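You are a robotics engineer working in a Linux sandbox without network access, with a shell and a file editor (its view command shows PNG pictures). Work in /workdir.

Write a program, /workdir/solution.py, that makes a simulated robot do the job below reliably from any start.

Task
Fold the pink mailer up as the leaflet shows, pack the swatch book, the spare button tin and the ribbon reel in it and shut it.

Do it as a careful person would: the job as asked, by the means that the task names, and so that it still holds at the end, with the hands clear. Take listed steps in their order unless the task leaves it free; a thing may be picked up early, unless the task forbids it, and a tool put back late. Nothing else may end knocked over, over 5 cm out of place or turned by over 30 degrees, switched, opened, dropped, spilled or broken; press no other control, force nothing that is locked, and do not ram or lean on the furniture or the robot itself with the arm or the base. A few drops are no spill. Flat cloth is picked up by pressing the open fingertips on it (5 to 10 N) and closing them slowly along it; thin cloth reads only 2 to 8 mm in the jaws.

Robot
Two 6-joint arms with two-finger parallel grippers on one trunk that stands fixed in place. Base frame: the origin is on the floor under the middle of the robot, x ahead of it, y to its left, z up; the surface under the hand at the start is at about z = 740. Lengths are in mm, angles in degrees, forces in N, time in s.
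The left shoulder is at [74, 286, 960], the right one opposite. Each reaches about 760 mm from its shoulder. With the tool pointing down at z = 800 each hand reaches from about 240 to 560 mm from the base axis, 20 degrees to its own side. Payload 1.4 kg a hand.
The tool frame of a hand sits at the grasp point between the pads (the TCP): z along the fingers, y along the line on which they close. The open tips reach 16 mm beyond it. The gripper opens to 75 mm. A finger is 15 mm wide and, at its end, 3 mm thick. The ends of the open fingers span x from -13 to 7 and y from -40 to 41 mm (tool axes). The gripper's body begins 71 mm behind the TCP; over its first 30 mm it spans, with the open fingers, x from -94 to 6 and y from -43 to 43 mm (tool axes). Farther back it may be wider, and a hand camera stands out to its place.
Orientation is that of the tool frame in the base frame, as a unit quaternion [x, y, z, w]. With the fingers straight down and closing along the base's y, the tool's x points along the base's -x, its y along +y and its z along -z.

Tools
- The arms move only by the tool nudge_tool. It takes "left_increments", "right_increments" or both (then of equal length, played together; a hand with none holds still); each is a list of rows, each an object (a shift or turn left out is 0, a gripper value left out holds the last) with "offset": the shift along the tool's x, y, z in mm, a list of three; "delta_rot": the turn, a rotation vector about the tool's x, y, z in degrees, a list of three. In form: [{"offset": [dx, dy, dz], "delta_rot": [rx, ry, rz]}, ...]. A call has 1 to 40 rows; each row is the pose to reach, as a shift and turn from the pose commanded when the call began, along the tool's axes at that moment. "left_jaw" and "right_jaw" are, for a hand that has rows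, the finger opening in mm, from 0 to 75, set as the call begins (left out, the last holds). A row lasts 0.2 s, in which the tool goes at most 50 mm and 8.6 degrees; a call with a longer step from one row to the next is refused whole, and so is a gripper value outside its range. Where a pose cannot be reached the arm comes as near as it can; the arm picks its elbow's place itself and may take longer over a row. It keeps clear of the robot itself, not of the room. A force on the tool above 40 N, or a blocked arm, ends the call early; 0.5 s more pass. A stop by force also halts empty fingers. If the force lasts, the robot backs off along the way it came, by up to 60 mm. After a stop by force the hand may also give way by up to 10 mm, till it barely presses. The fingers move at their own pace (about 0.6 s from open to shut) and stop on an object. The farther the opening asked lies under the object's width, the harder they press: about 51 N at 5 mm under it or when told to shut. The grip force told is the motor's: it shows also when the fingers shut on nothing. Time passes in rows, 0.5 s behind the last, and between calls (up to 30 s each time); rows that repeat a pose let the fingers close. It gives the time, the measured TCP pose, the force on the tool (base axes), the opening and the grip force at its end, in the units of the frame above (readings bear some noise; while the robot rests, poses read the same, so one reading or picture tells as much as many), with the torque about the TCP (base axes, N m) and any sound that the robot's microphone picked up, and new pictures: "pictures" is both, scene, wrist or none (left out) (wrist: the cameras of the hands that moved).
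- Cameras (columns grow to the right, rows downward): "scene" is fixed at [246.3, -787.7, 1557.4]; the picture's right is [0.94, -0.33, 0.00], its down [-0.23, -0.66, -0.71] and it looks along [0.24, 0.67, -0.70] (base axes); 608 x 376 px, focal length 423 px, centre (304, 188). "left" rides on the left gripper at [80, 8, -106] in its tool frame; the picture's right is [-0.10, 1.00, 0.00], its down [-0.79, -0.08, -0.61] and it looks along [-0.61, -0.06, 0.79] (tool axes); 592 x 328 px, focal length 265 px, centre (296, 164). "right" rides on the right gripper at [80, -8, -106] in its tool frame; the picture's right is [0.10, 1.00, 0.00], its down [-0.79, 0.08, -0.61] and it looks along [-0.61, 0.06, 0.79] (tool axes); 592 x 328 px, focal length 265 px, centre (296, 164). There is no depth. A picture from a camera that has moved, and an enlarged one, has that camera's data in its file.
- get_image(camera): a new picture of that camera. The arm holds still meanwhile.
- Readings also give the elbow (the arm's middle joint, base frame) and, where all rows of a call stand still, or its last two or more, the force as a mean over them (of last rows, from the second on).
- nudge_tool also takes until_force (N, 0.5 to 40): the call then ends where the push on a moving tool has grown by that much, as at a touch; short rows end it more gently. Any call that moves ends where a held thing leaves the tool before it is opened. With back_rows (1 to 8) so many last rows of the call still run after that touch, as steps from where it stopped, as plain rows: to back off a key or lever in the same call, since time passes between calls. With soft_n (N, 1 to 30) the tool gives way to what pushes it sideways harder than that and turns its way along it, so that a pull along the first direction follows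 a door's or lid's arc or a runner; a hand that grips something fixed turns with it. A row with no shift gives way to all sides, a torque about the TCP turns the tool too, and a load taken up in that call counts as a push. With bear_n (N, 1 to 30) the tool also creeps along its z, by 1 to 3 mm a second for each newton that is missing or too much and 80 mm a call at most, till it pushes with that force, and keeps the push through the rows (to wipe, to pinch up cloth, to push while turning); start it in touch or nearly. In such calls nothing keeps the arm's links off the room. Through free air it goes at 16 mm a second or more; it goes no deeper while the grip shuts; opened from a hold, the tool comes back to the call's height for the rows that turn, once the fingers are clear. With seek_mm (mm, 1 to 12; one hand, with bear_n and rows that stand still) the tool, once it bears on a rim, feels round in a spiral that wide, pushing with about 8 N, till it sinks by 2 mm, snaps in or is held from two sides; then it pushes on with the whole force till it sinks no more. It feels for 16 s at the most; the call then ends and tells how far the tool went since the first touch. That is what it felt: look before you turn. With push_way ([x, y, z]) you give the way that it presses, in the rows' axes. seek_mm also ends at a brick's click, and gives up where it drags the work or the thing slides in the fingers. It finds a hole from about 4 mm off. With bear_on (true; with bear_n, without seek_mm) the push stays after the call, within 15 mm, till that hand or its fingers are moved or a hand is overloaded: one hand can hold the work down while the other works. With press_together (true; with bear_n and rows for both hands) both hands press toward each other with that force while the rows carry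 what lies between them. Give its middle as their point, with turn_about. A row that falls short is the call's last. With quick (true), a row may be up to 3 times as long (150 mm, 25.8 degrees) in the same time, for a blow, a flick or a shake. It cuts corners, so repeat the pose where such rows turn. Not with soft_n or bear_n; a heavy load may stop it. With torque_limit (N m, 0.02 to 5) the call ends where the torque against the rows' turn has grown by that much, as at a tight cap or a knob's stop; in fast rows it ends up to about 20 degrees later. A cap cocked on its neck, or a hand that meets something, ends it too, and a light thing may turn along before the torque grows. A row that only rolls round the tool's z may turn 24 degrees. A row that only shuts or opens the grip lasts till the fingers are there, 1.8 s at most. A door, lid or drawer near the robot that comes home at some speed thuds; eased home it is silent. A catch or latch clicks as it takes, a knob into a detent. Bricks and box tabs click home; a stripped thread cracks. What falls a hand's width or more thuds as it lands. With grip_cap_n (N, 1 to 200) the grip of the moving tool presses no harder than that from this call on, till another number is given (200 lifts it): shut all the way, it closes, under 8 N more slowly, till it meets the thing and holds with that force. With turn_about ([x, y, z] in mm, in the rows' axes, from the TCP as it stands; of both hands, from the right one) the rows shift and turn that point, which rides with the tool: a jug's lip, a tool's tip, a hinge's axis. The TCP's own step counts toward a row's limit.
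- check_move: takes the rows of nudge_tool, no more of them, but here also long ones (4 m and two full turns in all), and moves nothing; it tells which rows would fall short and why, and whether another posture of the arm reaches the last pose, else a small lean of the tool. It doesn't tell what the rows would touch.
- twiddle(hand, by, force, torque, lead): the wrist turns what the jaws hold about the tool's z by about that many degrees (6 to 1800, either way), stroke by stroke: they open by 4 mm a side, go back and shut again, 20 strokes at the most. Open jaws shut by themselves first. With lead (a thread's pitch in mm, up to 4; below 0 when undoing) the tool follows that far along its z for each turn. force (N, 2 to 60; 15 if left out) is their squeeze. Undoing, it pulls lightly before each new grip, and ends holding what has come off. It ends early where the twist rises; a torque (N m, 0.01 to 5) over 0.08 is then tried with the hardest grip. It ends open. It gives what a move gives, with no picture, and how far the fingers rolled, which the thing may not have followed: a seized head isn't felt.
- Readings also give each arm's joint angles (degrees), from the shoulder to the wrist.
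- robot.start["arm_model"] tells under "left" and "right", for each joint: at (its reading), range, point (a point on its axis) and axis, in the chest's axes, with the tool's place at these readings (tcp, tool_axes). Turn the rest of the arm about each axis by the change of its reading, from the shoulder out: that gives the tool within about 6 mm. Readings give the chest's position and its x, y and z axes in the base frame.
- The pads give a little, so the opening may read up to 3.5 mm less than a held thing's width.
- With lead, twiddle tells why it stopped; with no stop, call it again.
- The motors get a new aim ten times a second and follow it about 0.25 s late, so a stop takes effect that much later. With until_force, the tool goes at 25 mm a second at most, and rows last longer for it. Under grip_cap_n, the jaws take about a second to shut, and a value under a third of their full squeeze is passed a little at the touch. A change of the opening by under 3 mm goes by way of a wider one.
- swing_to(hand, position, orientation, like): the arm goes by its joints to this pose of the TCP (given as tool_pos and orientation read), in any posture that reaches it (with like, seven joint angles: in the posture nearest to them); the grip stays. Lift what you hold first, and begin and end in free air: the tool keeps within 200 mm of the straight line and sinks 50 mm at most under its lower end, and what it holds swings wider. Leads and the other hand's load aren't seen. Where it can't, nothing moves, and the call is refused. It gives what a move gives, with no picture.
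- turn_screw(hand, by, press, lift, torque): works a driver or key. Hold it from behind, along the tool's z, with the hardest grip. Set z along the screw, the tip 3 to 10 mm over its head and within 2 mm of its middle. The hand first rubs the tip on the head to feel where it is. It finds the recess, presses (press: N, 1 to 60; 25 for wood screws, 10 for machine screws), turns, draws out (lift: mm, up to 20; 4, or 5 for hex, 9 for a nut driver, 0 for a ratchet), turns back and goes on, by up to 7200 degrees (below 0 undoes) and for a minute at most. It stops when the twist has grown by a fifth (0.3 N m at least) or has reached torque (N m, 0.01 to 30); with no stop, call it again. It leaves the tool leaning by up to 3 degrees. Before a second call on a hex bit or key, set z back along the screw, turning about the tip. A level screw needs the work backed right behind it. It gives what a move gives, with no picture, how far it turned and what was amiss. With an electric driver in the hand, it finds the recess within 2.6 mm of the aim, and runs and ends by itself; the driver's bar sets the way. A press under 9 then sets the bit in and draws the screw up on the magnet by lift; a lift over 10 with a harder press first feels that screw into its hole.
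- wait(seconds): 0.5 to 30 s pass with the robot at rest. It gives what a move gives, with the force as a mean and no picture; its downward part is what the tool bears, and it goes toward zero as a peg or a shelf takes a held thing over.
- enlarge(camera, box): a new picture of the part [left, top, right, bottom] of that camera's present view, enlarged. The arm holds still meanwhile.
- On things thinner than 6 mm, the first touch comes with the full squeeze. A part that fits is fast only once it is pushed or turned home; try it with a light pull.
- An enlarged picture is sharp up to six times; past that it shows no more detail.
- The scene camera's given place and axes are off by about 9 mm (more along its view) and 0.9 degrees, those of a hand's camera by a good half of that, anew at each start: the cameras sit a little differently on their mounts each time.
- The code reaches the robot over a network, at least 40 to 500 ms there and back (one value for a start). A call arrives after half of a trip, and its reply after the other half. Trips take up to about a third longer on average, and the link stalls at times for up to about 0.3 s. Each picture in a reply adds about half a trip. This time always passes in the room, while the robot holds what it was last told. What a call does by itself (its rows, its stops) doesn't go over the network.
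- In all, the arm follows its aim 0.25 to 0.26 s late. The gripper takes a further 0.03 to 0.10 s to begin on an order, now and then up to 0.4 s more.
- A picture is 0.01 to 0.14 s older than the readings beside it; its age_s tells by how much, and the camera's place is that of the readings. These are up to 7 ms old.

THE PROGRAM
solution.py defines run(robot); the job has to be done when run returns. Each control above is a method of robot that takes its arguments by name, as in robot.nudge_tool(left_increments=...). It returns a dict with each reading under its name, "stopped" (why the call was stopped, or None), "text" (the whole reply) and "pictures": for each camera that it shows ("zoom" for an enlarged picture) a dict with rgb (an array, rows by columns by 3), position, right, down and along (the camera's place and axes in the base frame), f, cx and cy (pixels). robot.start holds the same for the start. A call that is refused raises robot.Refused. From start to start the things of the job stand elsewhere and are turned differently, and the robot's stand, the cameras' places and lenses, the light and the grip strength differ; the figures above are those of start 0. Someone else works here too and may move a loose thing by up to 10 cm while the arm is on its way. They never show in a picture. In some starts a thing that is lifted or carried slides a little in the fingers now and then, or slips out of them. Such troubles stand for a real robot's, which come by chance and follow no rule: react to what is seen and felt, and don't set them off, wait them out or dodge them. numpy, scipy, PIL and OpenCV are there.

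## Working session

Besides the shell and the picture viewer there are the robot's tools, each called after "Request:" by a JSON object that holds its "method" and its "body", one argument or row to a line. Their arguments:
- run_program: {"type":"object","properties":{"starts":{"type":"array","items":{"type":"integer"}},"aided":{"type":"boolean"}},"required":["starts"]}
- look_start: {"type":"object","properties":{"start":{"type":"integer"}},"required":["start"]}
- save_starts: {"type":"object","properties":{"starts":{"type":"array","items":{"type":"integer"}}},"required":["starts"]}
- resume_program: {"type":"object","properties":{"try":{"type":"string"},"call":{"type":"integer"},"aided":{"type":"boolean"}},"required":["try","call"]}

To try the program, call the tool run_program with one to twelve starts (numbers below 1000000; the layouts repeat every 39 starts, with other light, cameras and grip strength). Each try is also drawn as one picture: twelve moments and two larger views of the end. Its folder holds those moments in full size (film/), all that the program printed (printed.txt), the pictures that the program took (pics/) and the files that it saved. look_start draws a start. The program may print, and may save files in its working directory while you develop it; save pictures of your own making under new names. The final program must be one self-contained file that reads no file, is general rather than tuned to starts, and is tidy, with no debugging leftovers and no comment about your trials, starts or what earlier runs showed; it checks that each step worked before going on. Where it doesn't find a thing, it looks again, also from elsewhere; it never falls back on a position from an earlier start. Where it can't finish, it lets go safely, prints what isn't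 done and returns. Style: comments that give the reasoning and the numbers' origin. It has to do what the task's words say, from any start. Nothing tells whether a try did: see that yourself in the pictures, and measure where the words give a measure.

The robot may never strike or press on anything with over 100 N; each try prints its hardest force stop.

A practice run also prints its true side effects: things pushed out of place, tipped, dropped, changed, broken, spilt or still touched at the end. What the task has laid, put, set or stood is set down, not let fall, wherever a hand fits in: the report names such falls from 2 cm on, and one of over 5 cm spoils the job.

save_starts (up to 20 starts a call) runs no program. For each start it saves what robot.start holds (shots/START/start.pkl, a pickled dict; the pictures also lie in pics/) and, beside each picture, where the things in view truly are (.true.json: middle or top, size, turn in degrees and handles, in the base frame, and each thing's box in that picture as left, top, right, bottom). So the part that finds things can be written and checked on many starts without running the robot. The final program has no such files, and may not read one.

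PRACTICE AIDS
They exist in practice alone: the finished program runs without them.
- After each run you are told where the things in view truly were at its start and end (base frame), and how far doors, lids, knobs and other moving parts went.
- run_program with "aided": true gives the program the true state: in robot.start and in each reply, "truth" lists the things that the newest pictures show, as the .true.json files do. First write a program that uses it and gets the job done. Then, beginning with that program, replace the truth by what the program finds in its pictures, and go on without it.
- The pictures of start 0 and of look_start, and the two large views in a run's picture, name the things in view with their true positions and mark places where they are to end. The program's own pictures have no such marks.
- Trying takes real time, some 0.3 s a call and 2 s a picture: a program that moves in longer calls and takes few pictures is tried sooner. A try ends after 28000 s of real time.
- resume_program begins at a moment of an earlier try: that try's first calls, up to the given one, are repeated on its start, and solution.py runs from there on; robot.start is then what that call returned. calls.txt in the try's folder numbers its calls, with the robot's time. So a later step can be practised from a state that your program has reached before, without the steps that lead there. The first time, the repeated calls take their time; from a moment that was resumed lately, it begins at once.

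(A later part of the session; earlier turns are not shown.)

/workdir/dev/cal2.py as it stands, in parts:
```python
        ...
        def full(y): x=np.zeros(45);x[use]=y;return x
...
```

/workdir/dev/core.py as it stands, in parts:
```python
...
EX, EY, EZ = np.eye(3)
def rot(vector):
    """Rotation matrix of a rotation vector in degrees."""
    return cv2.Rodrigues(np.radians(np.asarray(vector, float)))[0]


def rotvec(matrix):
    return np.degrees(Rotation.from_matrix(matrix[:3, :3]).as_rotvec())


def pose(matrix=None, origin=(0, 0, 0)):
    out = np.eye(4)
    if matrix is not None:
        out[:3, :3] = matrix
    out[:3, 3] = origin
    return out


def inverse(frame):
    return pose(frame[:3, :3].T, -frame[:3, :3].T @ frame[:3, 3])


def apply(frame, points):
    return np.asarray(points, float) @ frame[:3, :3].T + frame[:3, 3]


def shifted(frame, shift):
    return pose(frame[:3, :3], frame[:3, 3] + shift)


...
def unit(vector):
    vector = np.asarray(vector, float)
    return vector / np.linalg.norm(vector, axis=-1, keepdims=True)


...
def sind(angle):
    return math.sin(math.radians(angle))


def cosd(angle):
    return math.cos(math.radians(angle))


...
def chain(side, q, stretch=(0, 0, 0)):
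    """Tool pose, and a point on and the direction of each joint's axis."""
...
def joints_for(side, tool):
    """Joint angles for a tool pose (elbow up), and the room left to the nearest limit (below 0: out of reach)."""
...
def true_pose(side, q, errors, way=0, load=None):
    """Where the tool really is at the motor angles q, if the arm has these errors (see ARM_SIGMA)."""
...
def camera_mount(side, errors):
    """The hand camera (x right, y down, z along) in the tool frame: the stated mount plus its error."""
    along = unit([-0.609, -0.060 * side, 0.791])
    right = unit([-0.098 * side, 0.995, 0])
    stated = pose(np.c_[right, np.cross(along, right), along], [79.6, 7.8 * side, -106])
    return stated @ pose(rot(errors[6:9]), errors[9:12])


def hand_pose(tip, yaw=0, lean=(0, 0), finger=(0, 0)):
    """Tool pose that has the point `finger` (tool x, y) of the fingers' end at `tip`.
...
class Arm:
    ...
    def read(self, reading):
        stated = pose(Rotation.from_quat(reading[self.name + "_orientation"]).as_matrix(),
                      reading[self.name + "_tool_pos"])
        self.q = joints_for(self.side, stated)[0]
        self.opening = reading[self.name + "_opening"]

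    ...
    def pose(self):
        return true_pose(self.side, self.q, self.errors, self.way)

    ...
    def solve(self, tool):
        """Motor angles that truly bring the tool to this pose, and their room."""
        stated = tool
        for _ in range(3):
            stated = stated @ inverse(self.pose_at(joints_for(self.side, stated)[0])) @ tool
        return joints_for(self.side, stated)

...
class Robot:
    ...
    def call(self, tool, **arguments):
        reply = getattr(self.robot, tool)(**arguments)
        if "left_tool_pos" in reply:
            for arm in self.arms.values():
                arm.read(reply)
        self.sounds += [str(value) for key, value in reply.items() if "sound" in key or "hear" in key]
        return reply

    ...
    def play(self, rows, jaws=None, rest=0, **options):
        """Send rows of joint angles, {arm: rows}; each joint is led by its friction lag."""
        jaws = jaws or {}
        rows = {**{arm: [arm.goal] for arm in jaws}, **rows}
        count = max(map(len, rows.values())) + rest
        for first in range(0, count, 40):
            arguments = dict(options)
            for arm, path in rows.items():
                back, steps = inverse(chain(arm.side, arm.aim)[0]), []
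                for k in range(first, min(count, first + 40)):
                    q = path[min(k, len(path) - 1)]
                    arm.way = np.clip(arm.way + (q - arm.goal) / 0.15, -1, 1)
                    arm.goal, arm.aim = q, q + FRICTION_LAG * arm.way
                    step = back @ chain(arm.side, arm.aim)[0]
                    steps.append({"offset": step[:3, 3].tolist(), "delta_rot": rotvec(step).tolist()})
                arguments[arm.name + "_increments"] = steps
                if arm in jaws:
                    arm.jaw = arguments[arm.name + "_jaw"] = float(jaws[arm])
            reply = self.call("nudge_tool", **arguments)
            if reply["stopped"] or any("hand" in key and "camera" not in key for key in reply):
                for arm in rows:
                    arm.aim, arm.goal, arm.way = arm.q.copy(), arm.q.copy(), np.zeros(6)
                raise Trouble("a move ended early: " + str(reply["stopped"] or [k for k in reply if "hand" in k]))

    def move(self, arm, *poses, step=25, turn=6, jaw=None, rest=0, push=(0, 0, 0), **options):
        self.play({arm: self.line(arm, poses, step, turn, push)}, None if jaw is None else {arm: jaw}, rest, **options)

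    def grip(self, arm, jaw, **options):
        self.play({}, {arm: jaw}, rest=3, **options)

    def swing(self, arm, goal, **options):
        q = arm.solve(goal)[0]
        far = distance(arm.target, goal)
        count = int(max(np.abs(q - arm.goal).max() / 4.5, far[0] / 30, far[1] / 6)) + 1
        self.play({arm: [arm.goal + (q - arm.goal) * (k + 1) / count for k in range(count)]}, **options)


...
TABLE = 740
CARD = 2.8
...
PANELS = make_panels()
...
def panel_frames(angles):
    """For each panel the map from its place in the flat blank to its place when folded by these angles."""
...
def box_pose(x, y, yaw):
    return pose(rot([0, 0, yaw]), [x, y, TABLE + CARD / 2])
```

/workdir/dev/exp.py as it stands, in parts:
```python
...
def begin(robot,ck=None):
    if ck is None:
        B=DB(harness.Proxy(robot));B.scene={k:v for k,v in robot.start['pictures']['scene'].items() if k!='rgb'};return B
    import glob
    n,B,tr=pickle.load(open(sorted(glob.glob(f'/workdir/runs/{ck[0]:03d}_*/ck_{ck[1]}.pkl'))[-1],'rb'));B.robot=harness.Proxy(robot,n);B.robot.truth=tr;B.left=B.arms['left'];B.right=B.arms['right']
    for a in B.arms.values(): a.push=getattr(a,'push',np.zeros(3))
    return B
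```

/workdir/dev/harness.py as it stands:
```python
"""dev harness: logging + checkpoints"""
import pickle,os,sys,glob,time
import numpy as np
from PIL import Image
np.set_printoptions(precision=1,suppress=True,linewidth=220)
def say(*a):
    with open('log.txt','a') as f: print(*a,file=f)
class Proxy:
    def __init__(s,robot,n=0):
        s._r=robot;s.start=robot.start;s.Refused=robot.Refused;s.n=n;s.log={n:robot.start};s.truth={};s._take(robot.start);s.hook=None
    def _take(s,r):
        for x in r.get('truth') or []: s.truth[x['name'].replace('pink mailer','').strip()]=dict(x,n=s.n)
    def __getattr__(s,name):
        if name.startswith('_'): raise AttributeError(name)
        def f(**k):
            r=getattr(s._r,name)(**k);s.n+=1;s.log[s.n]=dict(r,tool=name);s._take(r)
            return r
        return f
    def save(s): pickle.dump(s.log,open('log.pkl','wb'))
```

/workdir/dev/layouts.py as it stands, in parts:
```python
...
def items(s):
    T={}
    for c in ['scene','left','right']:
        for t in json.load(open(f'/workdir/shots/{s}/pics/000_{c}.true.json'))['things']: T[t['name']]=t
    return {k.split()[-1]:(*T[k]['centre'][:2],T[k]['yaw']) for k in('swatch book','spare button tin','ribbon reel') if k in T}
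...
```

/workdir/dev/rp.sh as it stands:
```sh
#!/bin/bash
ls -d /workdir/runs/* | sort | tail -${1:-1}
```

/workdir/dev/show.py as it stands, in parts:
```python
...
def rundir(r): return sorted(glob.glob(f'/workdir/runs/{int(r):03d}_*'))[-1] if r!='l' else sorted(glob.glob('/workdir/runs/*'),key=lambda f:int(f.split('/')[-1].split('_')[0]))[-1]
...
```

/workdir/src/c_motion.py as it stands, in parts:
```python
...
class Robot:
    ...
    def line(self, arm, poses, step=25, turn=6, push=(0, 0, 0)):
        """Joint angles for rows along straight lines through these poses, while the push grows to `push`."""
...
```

View /workdir/dev/a.png

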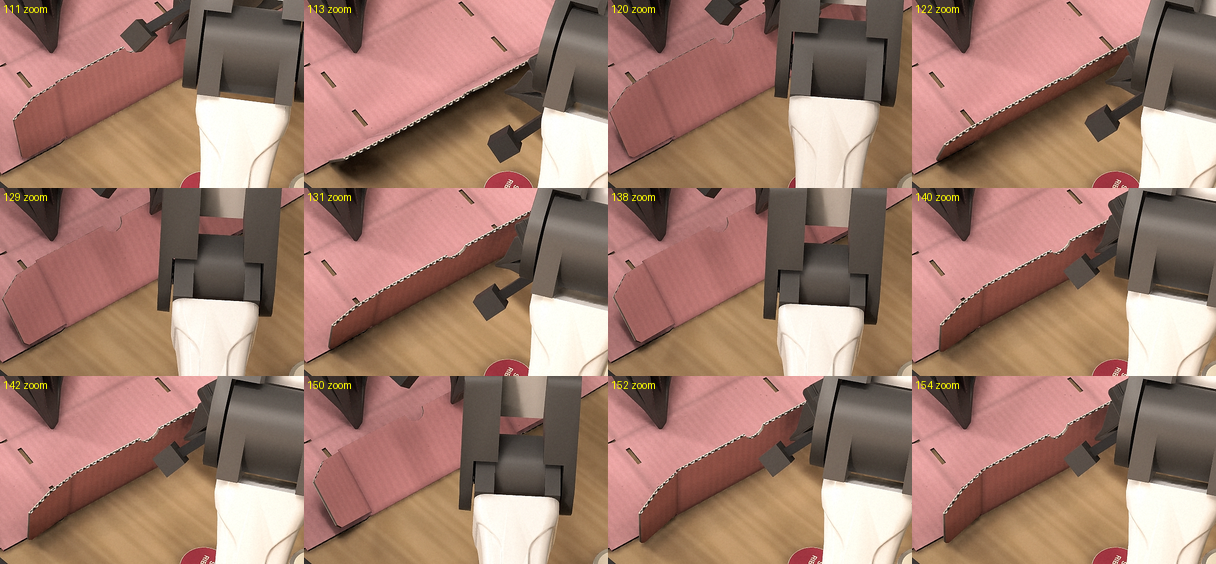

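```bash
cd /workdir
cat > dev/viz.py <<'E'
"""offline shapes, clearances, drawing"""
from core import *
from scipy.spatial import ConvexHull,cKDTree
def box(x,y,z): return np.array([[a,b,c] for a in x for b in y for c in z],float)
def cyl(p,q,r,r2=None,n=12):
    p,q=np.array(p,float),np.array(q,float);d=unit(q-p);u=unit(np.cross(d,EX if abs(d[0])<.8 else EY));v=np.cross(d,u);t=np.linspace(0,2*np.pi,n,endpoint=False)[:,None]
    c=np.cos(t)*u+np.sin(t)*v;return np.r_[p+r*c,q+(r2 or r)*c]
def hand_parts(side,jaw):
    P={}
    for s in(1,-1):
        j=jaw/2
        a=[[x,s*(j+t*k),z] for z,x0,t in((16,-6.5,2.2),(-14,-33,7.5)) for x in(x0,6) for k in(0,1)]
        b=[[x,s*(j+t*k),z] for z,x0,t in((-14,-33,7.5),(-64,-77,22),(-71,-80,22)) for x in(x0,6) for k in(0,1)]
        P['tip%+d'%s]=np.array(a);P['fin%+d'%s]=np.array(b)
    P['rail']=box((-88,0),(-43,43),(-71,-90))
    P['body']=cyl((-44,0,-85),(-44,0,-135),36)
    P['knuckle']=box((-75,-12),(-32,32),(-135,-196))
    X=camera_mount(side,np.zeros(35));P['cam']=apply(X,box((-14,14),(-14,14),(-26,2)))
    P['stalk']=cyl((-10,0,-106),apply(X,[0,0,-12]),6,n=6)
    return P
def arm_parts(side,q,jaw,errors=None):
    T,at,ax=chain(side,q);C=np.eye(4) if errors is None else true_pose(side,q,errors)@inverse(T)
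    P={k:apply(C@T,v) for k,v in hand_parts(side,jaw).items()}
    P['wristlink']=apply(C,cyl(at[3],at[4],30));P['wristmotor']=apply(C,cyl(at[3]-35*ax[3],at[3]+35*ax[3],33))
    P['kmotor']=apply(C,cyl(at[4]-25*ax[4],at[4]+70*ax[4]*-side*-1,32))
    fd=rot([0,0,-side*q[0]])@rot([0,q[1]+q[2]-90,0])
    P['fore']=cyl(at[2]+60*fd[:,2],at[3],32);P['elbow']=cyl(at[2]-40*ax[2],at[2]+40*ax[2],45);P['upper']=cyl(at[1],at[2],36)
    return P
def surface(v,step=6):
    h=ConvexHull(v,qhull_options='QJ');out=[v]
    for t in h.simplices:
        a,b,c=v[t];n=int(max(np.linalg.norm(a-b),np.linalg.norm(a-c),np.linalg.norm(c-b))/step)+1
        i,j=np.mgrid[0:n+1,0:n+1];m=i+j<=n;out.append(a+(b-a)*i[m][:,None]/n+(c-a)*j[m][:,None]/n)
    p=np.concatenate(out);_,k=np.unique(np.round(p/(step*.7)),axis=0,return_index=True);return np.r_[v,p[k]]
_c={}
def arm_cloud(side,q,jaw):
    key=(side,round(jaw))
    if key not in _c: _c[key]={k:surface(v,3 if k[:3] in('tip','fin') else 7) for k,v in hand_parts(side,jaw).items()}
    T,at,ax=chain(side,q);P={k:apply(T,v) for k,v in _c[key].items()}
    def tube(p,q_,r,n): 
        c=cyl(p,q_,r);return np.concatenate([c[:12]+(c[12:]-c[:12])*t for t in np.linspace(0,1,n)])
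    fd=rot([0,0,-side*q[0]])@rot([0,q[1]+q[2]-90,0])
    P['wristlink']=np.r_[tube(at[3],at[4],30,6),tube(at[3]-35*ax[3],at[3]+35*ax[3],33,5),tube(at[4]-25*ax[4],at[4]+70*ax[4]*side,32,7)]
    P['fore']=tube(at[2]+60*fd[:,2],at[3],32,18)
    return P
def poly_dist(poly,p):
    a=poly[:,None];e=np.roll(poly,-1,0)[:,None]-a;d=p[None,:,:2]-a
    t=np.clip((d*e).sum(-1)/(e*e).sum(-1),0,1);o=np.linalg.norm(d-t[...,None]*e,axis=-1).min(0)
    b=a+e;ins=(((a[...,1]>p[:,1])!=(b[...,1]>p[:,1]))&(p[:,0]<e[...,0]*(p[:,1]-a[...,1])/(e[...,1]+1e-12)+a[...,0])).sum(0)%2==1
    return np.hypot(np.where(ins,0,o),p[:,2])-CARD/2
def clear(cloud,M,ang,skip=(),lim=15):
    """{(part,panel):gap} below lim"""
    F=panel_frames(ang);out={}
    for k,p in cloud.items():
        z=p[:,2].min()-TABLE
        if z<lim and not k.startswith('tip'): out[k,'table']=z
        for n,pan in PANELS.items():
            if k.startswith('tip') and any(n.startswith(s) for s in skip): continue
            l=apply(inverse(M@F[n]),p);l=l[abs(l[:,2])<lim+2]
            if len(l):
                d=poly_dist(pan.outline,l).min()
                if d<lim: out[k,n]=d
    return out
def apart(a,b):
    t=cKDTree(np.concatenate(list(b.values())));r={k:t.query(v)[0].min() for k,v in a.items()};k=min(r,key=r.get);return r[k],k
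def mailer_parts(M,ang):
    F=panel_frames(ang);return {n:apply(M@F[n],np.c_[p.outline,np.zeros(len(p.outline))]) for n,p in PANELS.items()}
def draw(arms,M,ang,view=(-60,30),centre=None,size=(420,320),scale=.6,label=''):
    """z-buffered orthographic view; view=(azimuth of the eye, elevation)"""
    az,el=view;e=np.array([cosd(el)*cosd(az),cosd(el)*sind(az),sind(el)]);r=unit(np.cross(EZ,e));u=np.cross(e,r)
    c=M[:3,3]+[0,0,90] if centre is None else np.array(centre);W,H=size
    im=np.full((H,W,3),235,'u1');zb=np.full((H,W),-1e9);Y,X=np.mgrid[0:H,0:W]
    def face(v,col,edge=False):
        p=np.c_[(v-c)@r*scale+W/2,H/2-(v-c)@u*scale,(v-c)@e];m=np.zeros((H,W),'u1');pp=np.round(p[:,:2]*8).astype('i4');cv2.fillPoly(m,[pp],1,shift=3)
        n=np.cross(v-v.mean(0),np.roll(v,-1,0)-v.mean(0)).sum(0);n/=np.linalg.norm(n)+1e-9
        if edge: cv2.polylines(m,[pp],True,2,shift=3)
        k=np.nonzero(m)
        if not len(k[0]): return
        A=np.linalg.lstsq(np.c_[p[:,:2],np.ones(len(p))],p[:,2],rcond=None)[0];z=np.clip(A[0]*k[1]+A[1]*k[0]+A[2],p[:,2].min(),p[:,2].max());ok=z>zb[k]
        k=(k[0][ok],k[1][ok]);zb[k]=z[ok];im[k]=np.array(col)*(.55+.45*abs(n@unit(e+.6*u+.3*r)))*np.where(m[k]==2,.5,1)[:,None]
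    face(np.array([[185,-600,739],[850,-600,739],[850,650,739],[185,650,739.]]),(215,185,140))
    for n,v in mailer_parts(M,ang).items(): face(v,(245,150,175),True)
    for side,q,jaw in arms:
        for k,v in arm_parts(side,q,jaw).items():
            for t in ConvexHull(v,qhull_options='QJ').simplices: face(v[t],(110,130,200) if side>0 else (110,180,120))
    cv2.putText(im,label,(3,13),0,.45,(0,0,0));return im
def sheet(ims,cols=4,out='/workdir/dev/a.png'):
    ims=ims+[ims[0]*0]*(-len(ims)%cols);cv2.imwrite(out,np.vstack([np.hstack(ims[i:i+cols]) for i in range(0,len(ims),cols)])[...,::-1])
E
cat > solution.py <<'E'
import sys
sys.path.insert(0,'/workdir/dev')
from exp import *
def run(robot):
    B=begin(robot,(30,'over'))
    try: go(B)
    finally: B.robot.save()
def go(B):
    L,R=B.left,B.right;W=B.W;F=B.F
    B.move(L,shifted(L.target,[0,0,110]));B.move(R,shifted(R.target,[0,-40,90]))
    B.swing(L,hand_pose([300,330,900],0,(0,0)));B.grip(L,75)
    for yaw,lean,jaw in((0,(0,0),75),(90,(0,0),75),(0,(0,-45),0),(70,(0,-45),0)):
        B.swing(R,hand_pose([380,-150,830],yaw,lean));B.grip(R,jaw)
        B.call('enlarge',camera='scene',box=[60,40,400,250])
    # map of the robot's own body
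    B.swing(R,hand_pose([380,-150,900],0,(0,0)));B.swing(L,hand_pose([300,430,900],0,(0,0)))
    for yaw,lean in((0,(0,0)),(0,(-30,0)),(0,(-45,0)),(90,(-30,0)),(90,(-45,0)),(90,(-60,0)),(-45,(-30,-30))):
      for y in(0,-90):
        out=[]
        for x in(380,350,320,290,260,230):
            T=hand_pose([x,y,760],yaw,lean);q,room=R.solve(T)
            st=inverse(chain(-1,R.aim)[0])@chain(-1,q)[0]
            r=B.call('check_move',right_increments=[{'offset':st[:3,3].tolist(),'delta_rot':rotvec(st).tolist()}])
            bad='meet' in r['text']
            out.append(f"{x}:{room:.0f}{'B' if bad else ''}")
            if bad: say('   ',r['text'][:200].replace('\n',' '));break
        say('MAP',yaw,lean,y,*out)
E
echo
```

```text
(no output)
```

Request:
{"method": "resume_program", "body": {
  "try": "030_start16",
  "call": 154,
  "aided": true
}}

```text
start 16: the program ran to its end; ended at 417 s after 72 calls; force stops 0; side effects: none; picture: runs/031_start16/film.png
truly, at the start (base frame, mm): pink mailer middle [399.0, 109.0, 741.0], turned -14.0 degrees; swatch book middle [300.0, 452.0, 748.0], turned 52.0 degrees; pink mailer inside top [400.0, 113.0, 743.0], turned -14.0 degrees; spare button tin middle [408.0, -145.0, 748.0], turned -2.0 degrees; ribbon reel middle [335.0, -71.0, 748.0], turned -163.0 degrees; pink mailer left front ear middle [264.0, 49.0, 741.0], turned to -0.0 degrees (shut 90.0, open 0.0); pink mailer front wall middle [376.0, 19.0, 741.0], turned to 0.0 degrees (shut 90.0, open 0.0); pink mailer left back ear middle [309.0, 226.0, 741.0], turned to 0.0 degrees (shut 90.0, open 0.0); pink mailer left lid wing middle [338.0, 314.0, 741.0], turned to 0.0 degrees (shut 90.0, open 0.0); pink mailer left outer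 wall middle [273.0, 141.0, 741.0], turned to -0.0 degrees (shut 90.0, open 0.0); pink mailer left wall top middle [234.0, 151.0, 741.0], turned to 0.0 degrees (shut 90.0, open 0.0); pink mailer back wall middle [421.0, 200.0, 741.0], turned to -0.0 degrees (shut 90.0, open 0.0); pink mailer left inner wall middle [196.0, 161.0, 741.0], turned to 0.0 degrees (shut 90.0, open 0.0); pink mailer lid middle [444.0, 288.0, 741.0], turned to -0.0 degrees (shut 90.0, open 0.0); pink mailer right front ear middle [488.0, -8.0, 741.0], turned to -0.0 degrees (shut 90.0, open 0.0); pink mailer tuck flap middle [465.0, 373.0, 741.0], turned to -0.0 degrees (shut 90.0, open 0.0)
truly, at the end (base frame, mm): pink mailer middle [395.0, 114.0, 742.0], turned -12.0 degrees; swatch book middle [300.0, 452.0, 748.0], turned 52.0 degrees; pink mailer inside top [395.0, 118.0, 743.0], turned -12.0 degrees; spare button tin middle [355.0, -125.0, 748.0], turned 3.0 degrees; ribbon reel middle [335.0, -71.0, 748.0], turned -163.0 degrees; pink mailer left lid wing middle [325.0, 316.0, 742.0], turned to 0.4 degrees (shut 90.0, open 0.0); pink mailer tuck flap middle [450.0, 380.0, 742.0], turned to 0.0 degrees (shut 90.0, open 0.0); pink mailer front wall middle [383.0, 57.0, 778.0], turned to 87.7 degrees (shut 90.0, open 0.0); pink mailer right front ear middle [494.0, 28.0, 776.0], turned to -13.4 degrees (shut 90.0, open 0.0); pink mailer lid middle [432.0, 295.0, 742.0], turned to -0.0 degrees (shut 90.0, open 0.0); leaflet middle [606.0, -272.0, 873.0], turned -91.0 degrees; pink mailer left back ear middle [300.0, 227.0, 742.0], turned to 0.7 degrees (shut 90.0, open 0.0); pink mailer left front ear middle [270.0, 75.0, 776.0], turned to -13.4 degrees (shut 90.0, open 0.0); pink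 mailer back wall middle [413.0, 205.0, 742.0], turned to 0.0 degrees (shut 90.0, open 0.0); pink mailer right outer wall middle [522.0, 88.0, 742.0], turned to 0.0 degrees (shut 90.0, open 0.0); pink mailer right lid wing middle [539.0, 272.0, 742.0], turned to 0.0 degrees (shut 90.0, open 0.0)
truly, parts that move: pink mailer left front ear turns from 90 (shut) to 0 (open) degrees: -0 at the start, -27.9 to -0 on the way, -13.4 at the end; pink mailer front wall turns from 90 (shut) to 0 (open) degrees: 0 at the start, 0 to 147.2 on the way, 87.7 at the end; pink mailer left back ear turns from 90 (shut) to 0 (open) degrees: 0 at the start, 0 to 0.8 on the way, 0.7 at the end; pink mailer left lid wing turns from 90 (shut) to 0 (open) degrees: 0 at the start, 0 to 0.5 on the way, 0.4 at the end; pink mailer left outer wall turns from 90 (shut) to 0 (open) degrees: -0 at the start, -0 to 0.6 on the way, 0 at the end; pink mailer left wall top turns from 90 (shut) to 0 (open) degrees: 0 at the start, 0 to 0 on the way, -0 at the end; pink mailer back wall turns from 90 (shut) to 0 (open) degrees: -0 at the start, -0 to 2.1 on the way, 0 at the end; pink mailer left inner wall turns from 90 (shut) to 0 (open) degrees: 0 at the start, 0 to 0 on the way, -0 at the end
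```

```bash
cd /workdir; grep -v '^\[' $(sh dev/rp.sh)/log.txt | cut -c1-200 | (grep MAP; true); grep -v '^\[' $(sh dev/rp.sh)/log.txt | grep -v MAP | head -2; cat > dev/over.py <<'E'
import pickle,sys,glob
from viz import *
from show import rundir
import exp
L=pickle.load(open(rundir('l')+'/log.pkl','rb'));B=pickle.load(open(glob.glob('/workdir/runs/030*/ck_over.pkl')[0],'rb'))[1]
ims=[];last=None
for n,r in L.items():
    if 'right_tool_pos' in r: last=r
    c=(r.get('pictures') or {}).get('zoom')
    if c is None or n==154: continue
    a=B.arms['right'];a.read(last);im=c['rgb'].copy();C=inverse(pose(np.c_[c['right'],c['down'],c['along']],c['position']))
    for k,v in arm_parts(-1,a.q,a.opening,a.errors).items():
        p=apply(C,v);u=(p[:,:2]/p[:,2:]*c['f']+[c['cx'],c['cy']]).astype('i4');cv2.polylines(im,[cv2.convexHull(u)],True,(0,255,0))
    ims.append(im)
sheet(ims,2)
E
cd dev; python3 over.py
```

```text
MAP 0 (0, 0) 0 380:41 350:45 320:48 290:51 260:54 230:56
MAP 0 (0, 0) -90 380:50 350:53 320:57 290:56 260:50 230:44
MAP 0 (-30, 0) 0 380:65 350:60 320:56B
MAP 0 (-30, 0) -90 380:46 350:41 320:36B
MAP 0 (-45, 0) 0 380:54 350:50 320:48B
MAP 0 (-45, 0) -90 380:34 350:30 320:26B
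MAP 90 (-30, 0) 0 380:64 350:63 320:62 290:61 260:59B
MAP 90 (-30, 0) -90 380:48 350:44 320:40 290:37 260:35B
MAP 90 (-45, 0) 0 380:50 350:48 320:47 290:46B
MAP 90 (-45, 0) -90 380:39 350:36 320:34 290:32B
MAP 90 (-60, 0) 0 380:36 350:34B
MAP 90 (-60, 0) -90 380:34 350:31B
MAP -45 (-30, -30) 0 380:31 350:28 320:24 290:19B
MAP -45 (-30, -30) -90 380:26 350:19 320:12 290:6B
    right hand would fall short: row 1 (row 1: the arm would meet the robot's body; short by 28.0 mm and 4.0 degrees; no clear posture reaches the last pose from here; it does with the tool turned by [-9.
    right hand would fall short: row 1 (row 1: the arm would meet the robot's body; short by 18.0 mm and 3.0 degrees; no clear posture reaches the last pose from here; it does with the tool turned by [-9.
```

View /workdir/dev/a.png

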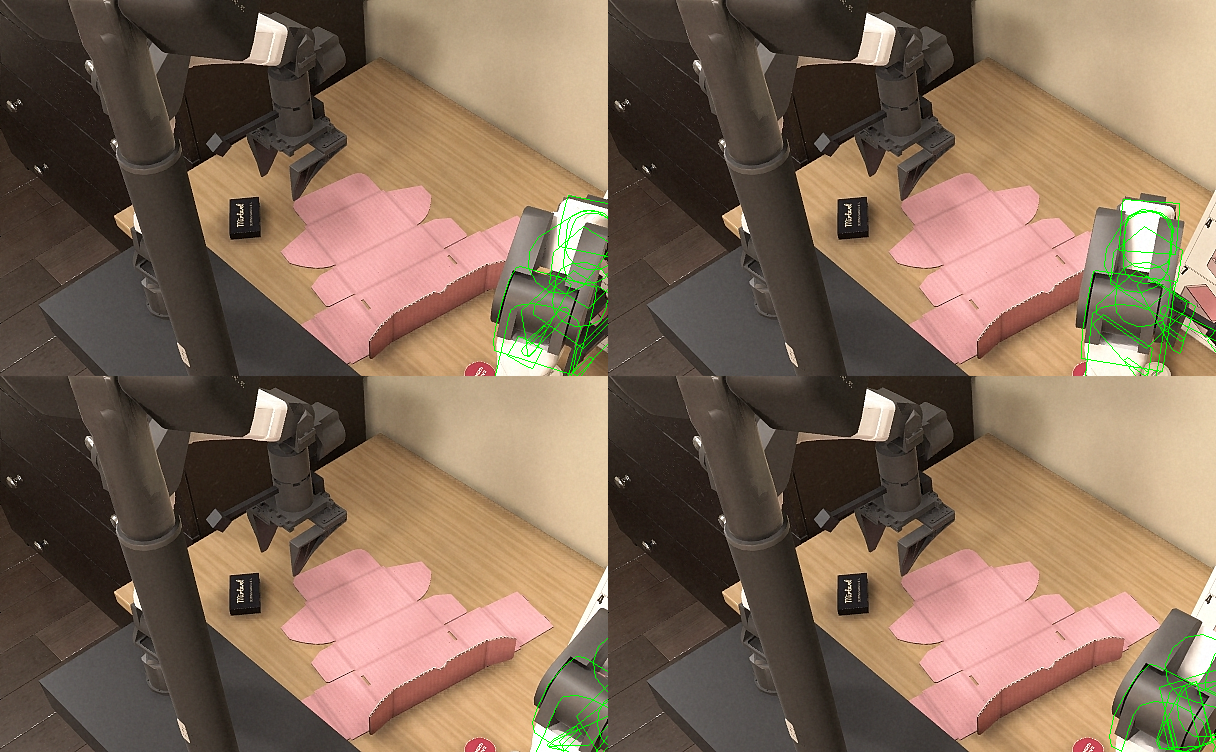

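```bash
cd /workdir/dev; sed -i "s/B.arms\['right'\]/B.arms['left']/; s/arm_parts(-1/arm_parts(1/; s/im=c\['rgb'\].copy()/im=cv2.resize(c['rgb'],None,fx=2.5,fy=2.5,interpolation=cv2.INTER_CUBIC)/; s/u=(p\[:,:2\]\/p\[:,2:\]\*c\['f'\]+\[c\['cx'\],c\['cy'\]\])/u=(2.5*(p[:,:2]\/p[:,2:]*c['f']+[c['cx'],c['cy']]))/; s/ims.append(im)/ims.append(im[0:530,400:950])/; s/sheet(ims,2)/sheet(ims[:1],1)/" over.py; python3 over.py; python3 - <<'E'
import json,glob
for s in range(39):
    for c in ['scene','right','left']:
        T=[t for t in json.load(open(f'/workdir/shots/{s}/pics/000_{c}.true.json'))['things'] if 'eaflet' in t['name']]
        if T: print(s,[int(v) for v in T[0]['centre']],int(T[0]['yaw']),T[0]['size'] if s<3 else '',end=' | ');break
E
```

```text
(no output)
```

View /workdir/dev/a.png

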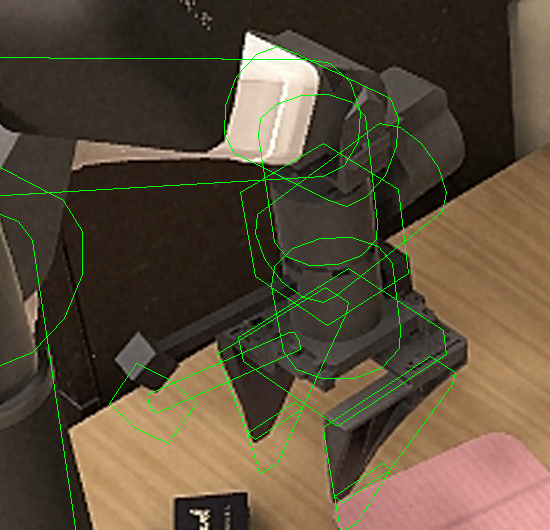

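```bash
cd /workdir/dev; cat > rect2.py <<'E'
import pickle,sys
from viz import *
ims=[]
for s in map(int,sys.argv[1:]):
    c=pickle.load(open(f'/workdir/shots/{s}/start.pkl','rb'))['pictures']['scene']
    k=4.5
    Y,X=np.meshgrid(np.arange(750,-650,-k),np.arange(900,100,-k));P=np.dstack([X,Y,X*0+740])-c['position'];z=P@c['along']
    im=cv2.remap(c['rgb'],(P@c['right']/z*c['f']+c['cx']).astype('f4'),(P@c['down']/z*c['f']+c['cy']).astype('f4'),1)
    for x in(200,400,600): cv2.line(im,(0,int((900-x)/k)),(999,int((900-x)/k)),(0,0,255))
    for y in(-400,-200,0,200,400): cv2.line(im,(int((750-y)/k),0),(int((750-y)/k),999),(0,0,255))
    cv2.putText(im,str(s),(3,13),0,.5,(255,255,0));ims.append(im)
sheet(ims,4)
E
python3 rect2.py 0 1 2 3 5 7 8 9 10 12 16 18 20 24 25 29 30 32 34 38
```

```text
(no output)
```

View /workdir/dev/a.png

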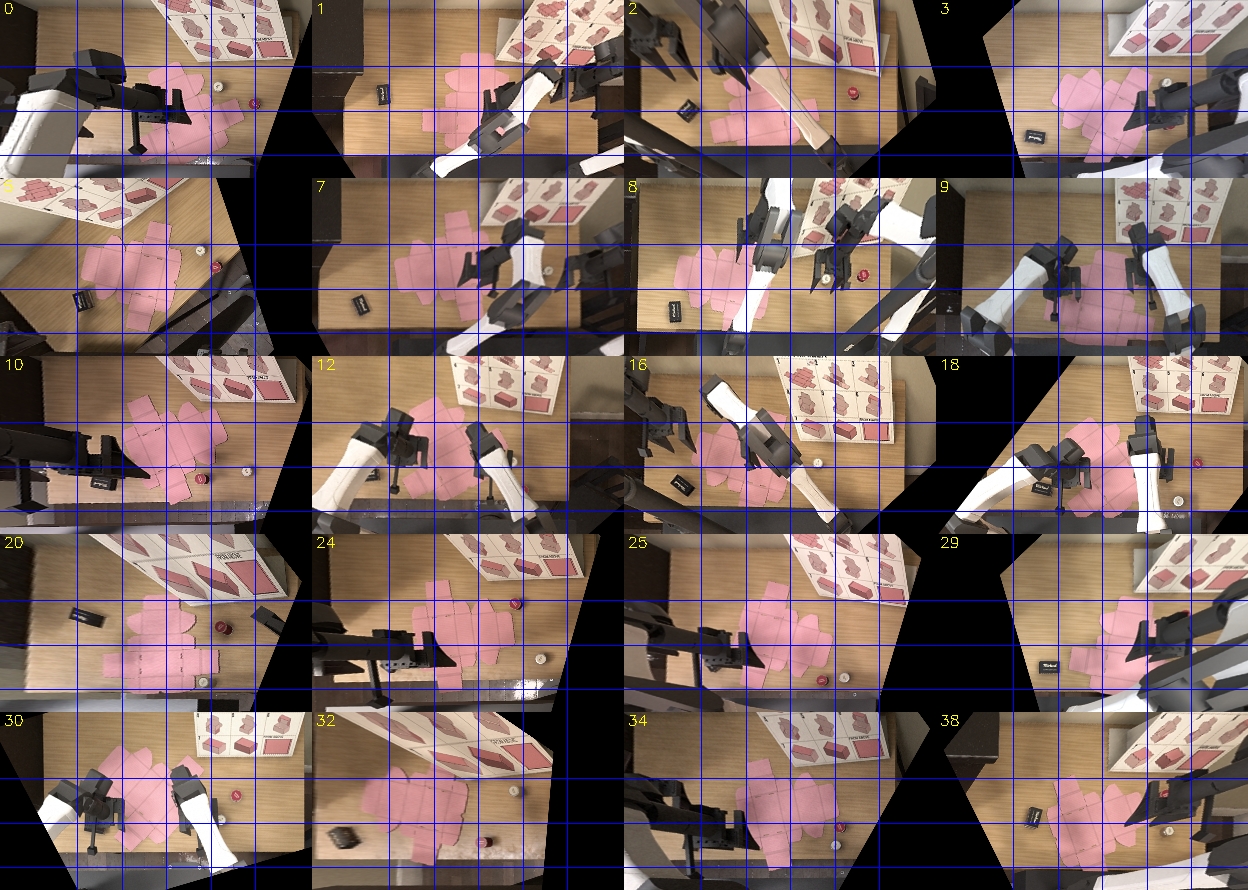

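```bash
cd /workdir
cat > dev/plan.py <<'E'
from viz import *
np.set_printoptions(precision=1,suppress=True,linewidth=200)
def W(M,tip,yaw=0,lean=(0,0),finger=(0,0)): return M@hand_pose(tip,yaw+90,lean,finger)
def room_gap(cl):
    """gap to platform and to the nearest leaflet"""
    p=np.concatenate([v for k,v in cl.items() if k!='fore'])
    g=np.hypot(np.maximum(p[:,0]-150,0),np.maximum(p[:,2]-850,0)).min()
    d=np.maximum(((510-p[:,0])*.85+(p[:,2]-740)*.53),p[:,1]+20)
    return g,d.min()
def score(side,T,M,ang,jaw=0,skip=(),other=None,full=False,cap=20):
    q,room=joints_for(side,T)
    if room<3 and not full: return room-50
    cl=arm_cloud(side,q,jaw)
    c=clear(cl,M,ang,skip,cap)
    # fingers near the tip may be close to card by design
    c={k:(v*2.5 if k[0].startswith('fin') else v*4+8 if k[0].startswith('tip') else v) for k,v in c.items()}
    g,l=room_gap(cl);c['body','']=g-15;c['leaflet','']=l;c['room','']=room*1.5
    if other is not None: c['other','']=other.query(np.concatenate(list(cl.values()))[::3],distance_upper_bound=60)[0].min()
    if full: return q,{f'{k[0]}/{k[1]}':int(v) for k,v in sorted(c.items(),key=lambda t:t[1])[:4] if v<cap+10}
    return min(cap,min(c.values()))
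def tree(side,T,jaw):
    return cKDTree(np.concatenate(list(arm_cloud(side,joints_for(side,T)[0],jaw).values())))
def search(side,M,way,n=500,other=None,yaws=(-180,180),maxlean=70,seed=0,w=.06,cap=20):
    """way: list of (tip, ang, jaw, finger, skip). returns the best orientation path"""
    rng=np.random.default_rng(seed)
    O=np.c_[rng.uniform(*yaws,n*3),rng.uniform(-maxlean,maxlean,(n*3,2))];O=O[np.hypot(O[:,1],O[:,2])<maxlean][:n]
    f=lambda i,o:score(side,W(M,way[i][0],o[0],o[1:],way[i][3]),M,way[i][1],way[i][2],way[i][4],other,cap=cap)
    cand=[]
    for i in range(len(way)):
        s=np.array([f(i,o) for o in O]);k=np.argsort(-s)[:40];cand.append((O[k],s[k]))
    dist=lambda a,b:np.linalg.norm(a[:,None]-b[None],axis=-1)
    def dp(cand):
        cost=-cand[0][1];back=[]
        for (a,_),(b,s) in zip(cand,cand[1:]):
            t=cost[:,None]+w*dist(a,b)+.002*dist(a,b)**2;back.append(t.argmin(0));cost=t.min(0)-s+3*np.maximum(0,8-s)
        k=[cost.argmin()]
        for b in back[::-1]: k.append(b[k[-1]])
        return [cand[i][0][j] for i,j in enumerate(k[::-1])]
    for sd in(14,9,5):
        best=dp(cand);new=[]
        for i in range(len(way)):
            nb=best[max(0,i-1):i+2];o=np.r_[nb,[np.mean(nb,0)],best[i]+rng.normal(0,sd,(30,3)),np.mean(nb,0)+rng.normal(0,sd,(15,3))].round();new.append((o,np.array([f(i,x) for x in o])))
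        cand=new
    best=dp(cand)
    for i,o in enumerate(best): print(i,np.round(way[i][0]),o,score(side,W(M,way[i][0],o[0],o[1:],way[i][3]),M,way[i][1],way[i][2],way[i][4],other,True)[1])
    return best
def on(name,ang,r,along,off):
    """point on a panel: r from its hinge, `along` the hinge (blank coordinate), off along its inner normal"""
    p=PANELS[name];out=np.cross(EZ,p.axis);pt=p.pivot+r*out+abs(p.axis)*along+off*EZ
    return apply(panel_frames(ang)[name],pt)
if __name__=='__main__':
    for yaw,lean,xs in((0,(0,0),(230,)),(0,(-30,0),(350,320)),(0,(-45,0),(350,320)),(90,(-30,0),(290,260)),(90,(-45,0),(320,290)),(90,(-60,0),(380,350)),(-45,(-30,-30),(320,290))):
        print(yaw,lean,[round(room_gap(arm_cloud(-1,joints_for(-1,hand_pose([x,0,760],yaw,lean))[0],0))[0]) for x in xs])
E
cd dev; python3 plan.py; cat > t1.py <<'E'
from plan import *
import time
M=box_pose(405,125,-10)
# hold by the right hand while the back wall goes over
for th in(147,):
    ang={'back':th}
    for y in(-45,-35):
      search(-1,M,[((0,y,1.4),ang,0,(0,0),('floor','front'))],n=300,cap=30)
way=[]
for th,r in((0,249),(20,235),(45,225),(70,200),(95,150),(120,100),(135,65),(147,60)):
    ang={'back':th};way.append((on('back',ang,r,-20,-4),ang,0,(0,0),('tuck','lid','back') ))
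t=time.time();search(1,M,way[1:],n=300,other=tree(-1,W(M,(0,-45,1.4),-90,(0,-55)),0));print(time.time()-t)
E
python3 t1.py
```

```text
0 (0, 0) [22]
0 (-30, 0) [40, 10]
0 (-45, 0) [29, 0]
90 (-30, 0) [40, 14]
90 (-45, 0) [25, 4]
90 (-60, 0) [30, 0]
-45 (-30, -30) [19, 0]
0 [  0. -45.   1.] [-81.   9. -61.] {'rail/front': 4, 'rail/front ear R': 4, 'wristlink/tuck': 4, 'rail/table': 6}
0 [  0. -35.   1.] [ 87.   6. -61.] {'wristlink/tuck': 0, 'rail/lid': 2, 'rail/tuck': 3, 'rail/wing L': 6}
0 [-20. 279.  77.] [-73.  -8.   7.] {}
1 [-20. 218. 156.] [-72.  -8.   6.] {'fin+1/tuck': 20, 'fin-1/tuck': 27}
2 [-20. 129. 187.] [-79. -20.  46.] {'fin-1/tuck': 20}
3 [-20.  47. 150.] [-76. -22.  45.] {}
4 [-20.  10.  89.] [-76. -22.  45.] {}
5 [-20.  13.  49.] [-76. -22.  45.] {}
6 [-20.   8.  36.] [-76. -22.  45.] {}
21.98994755744934
```

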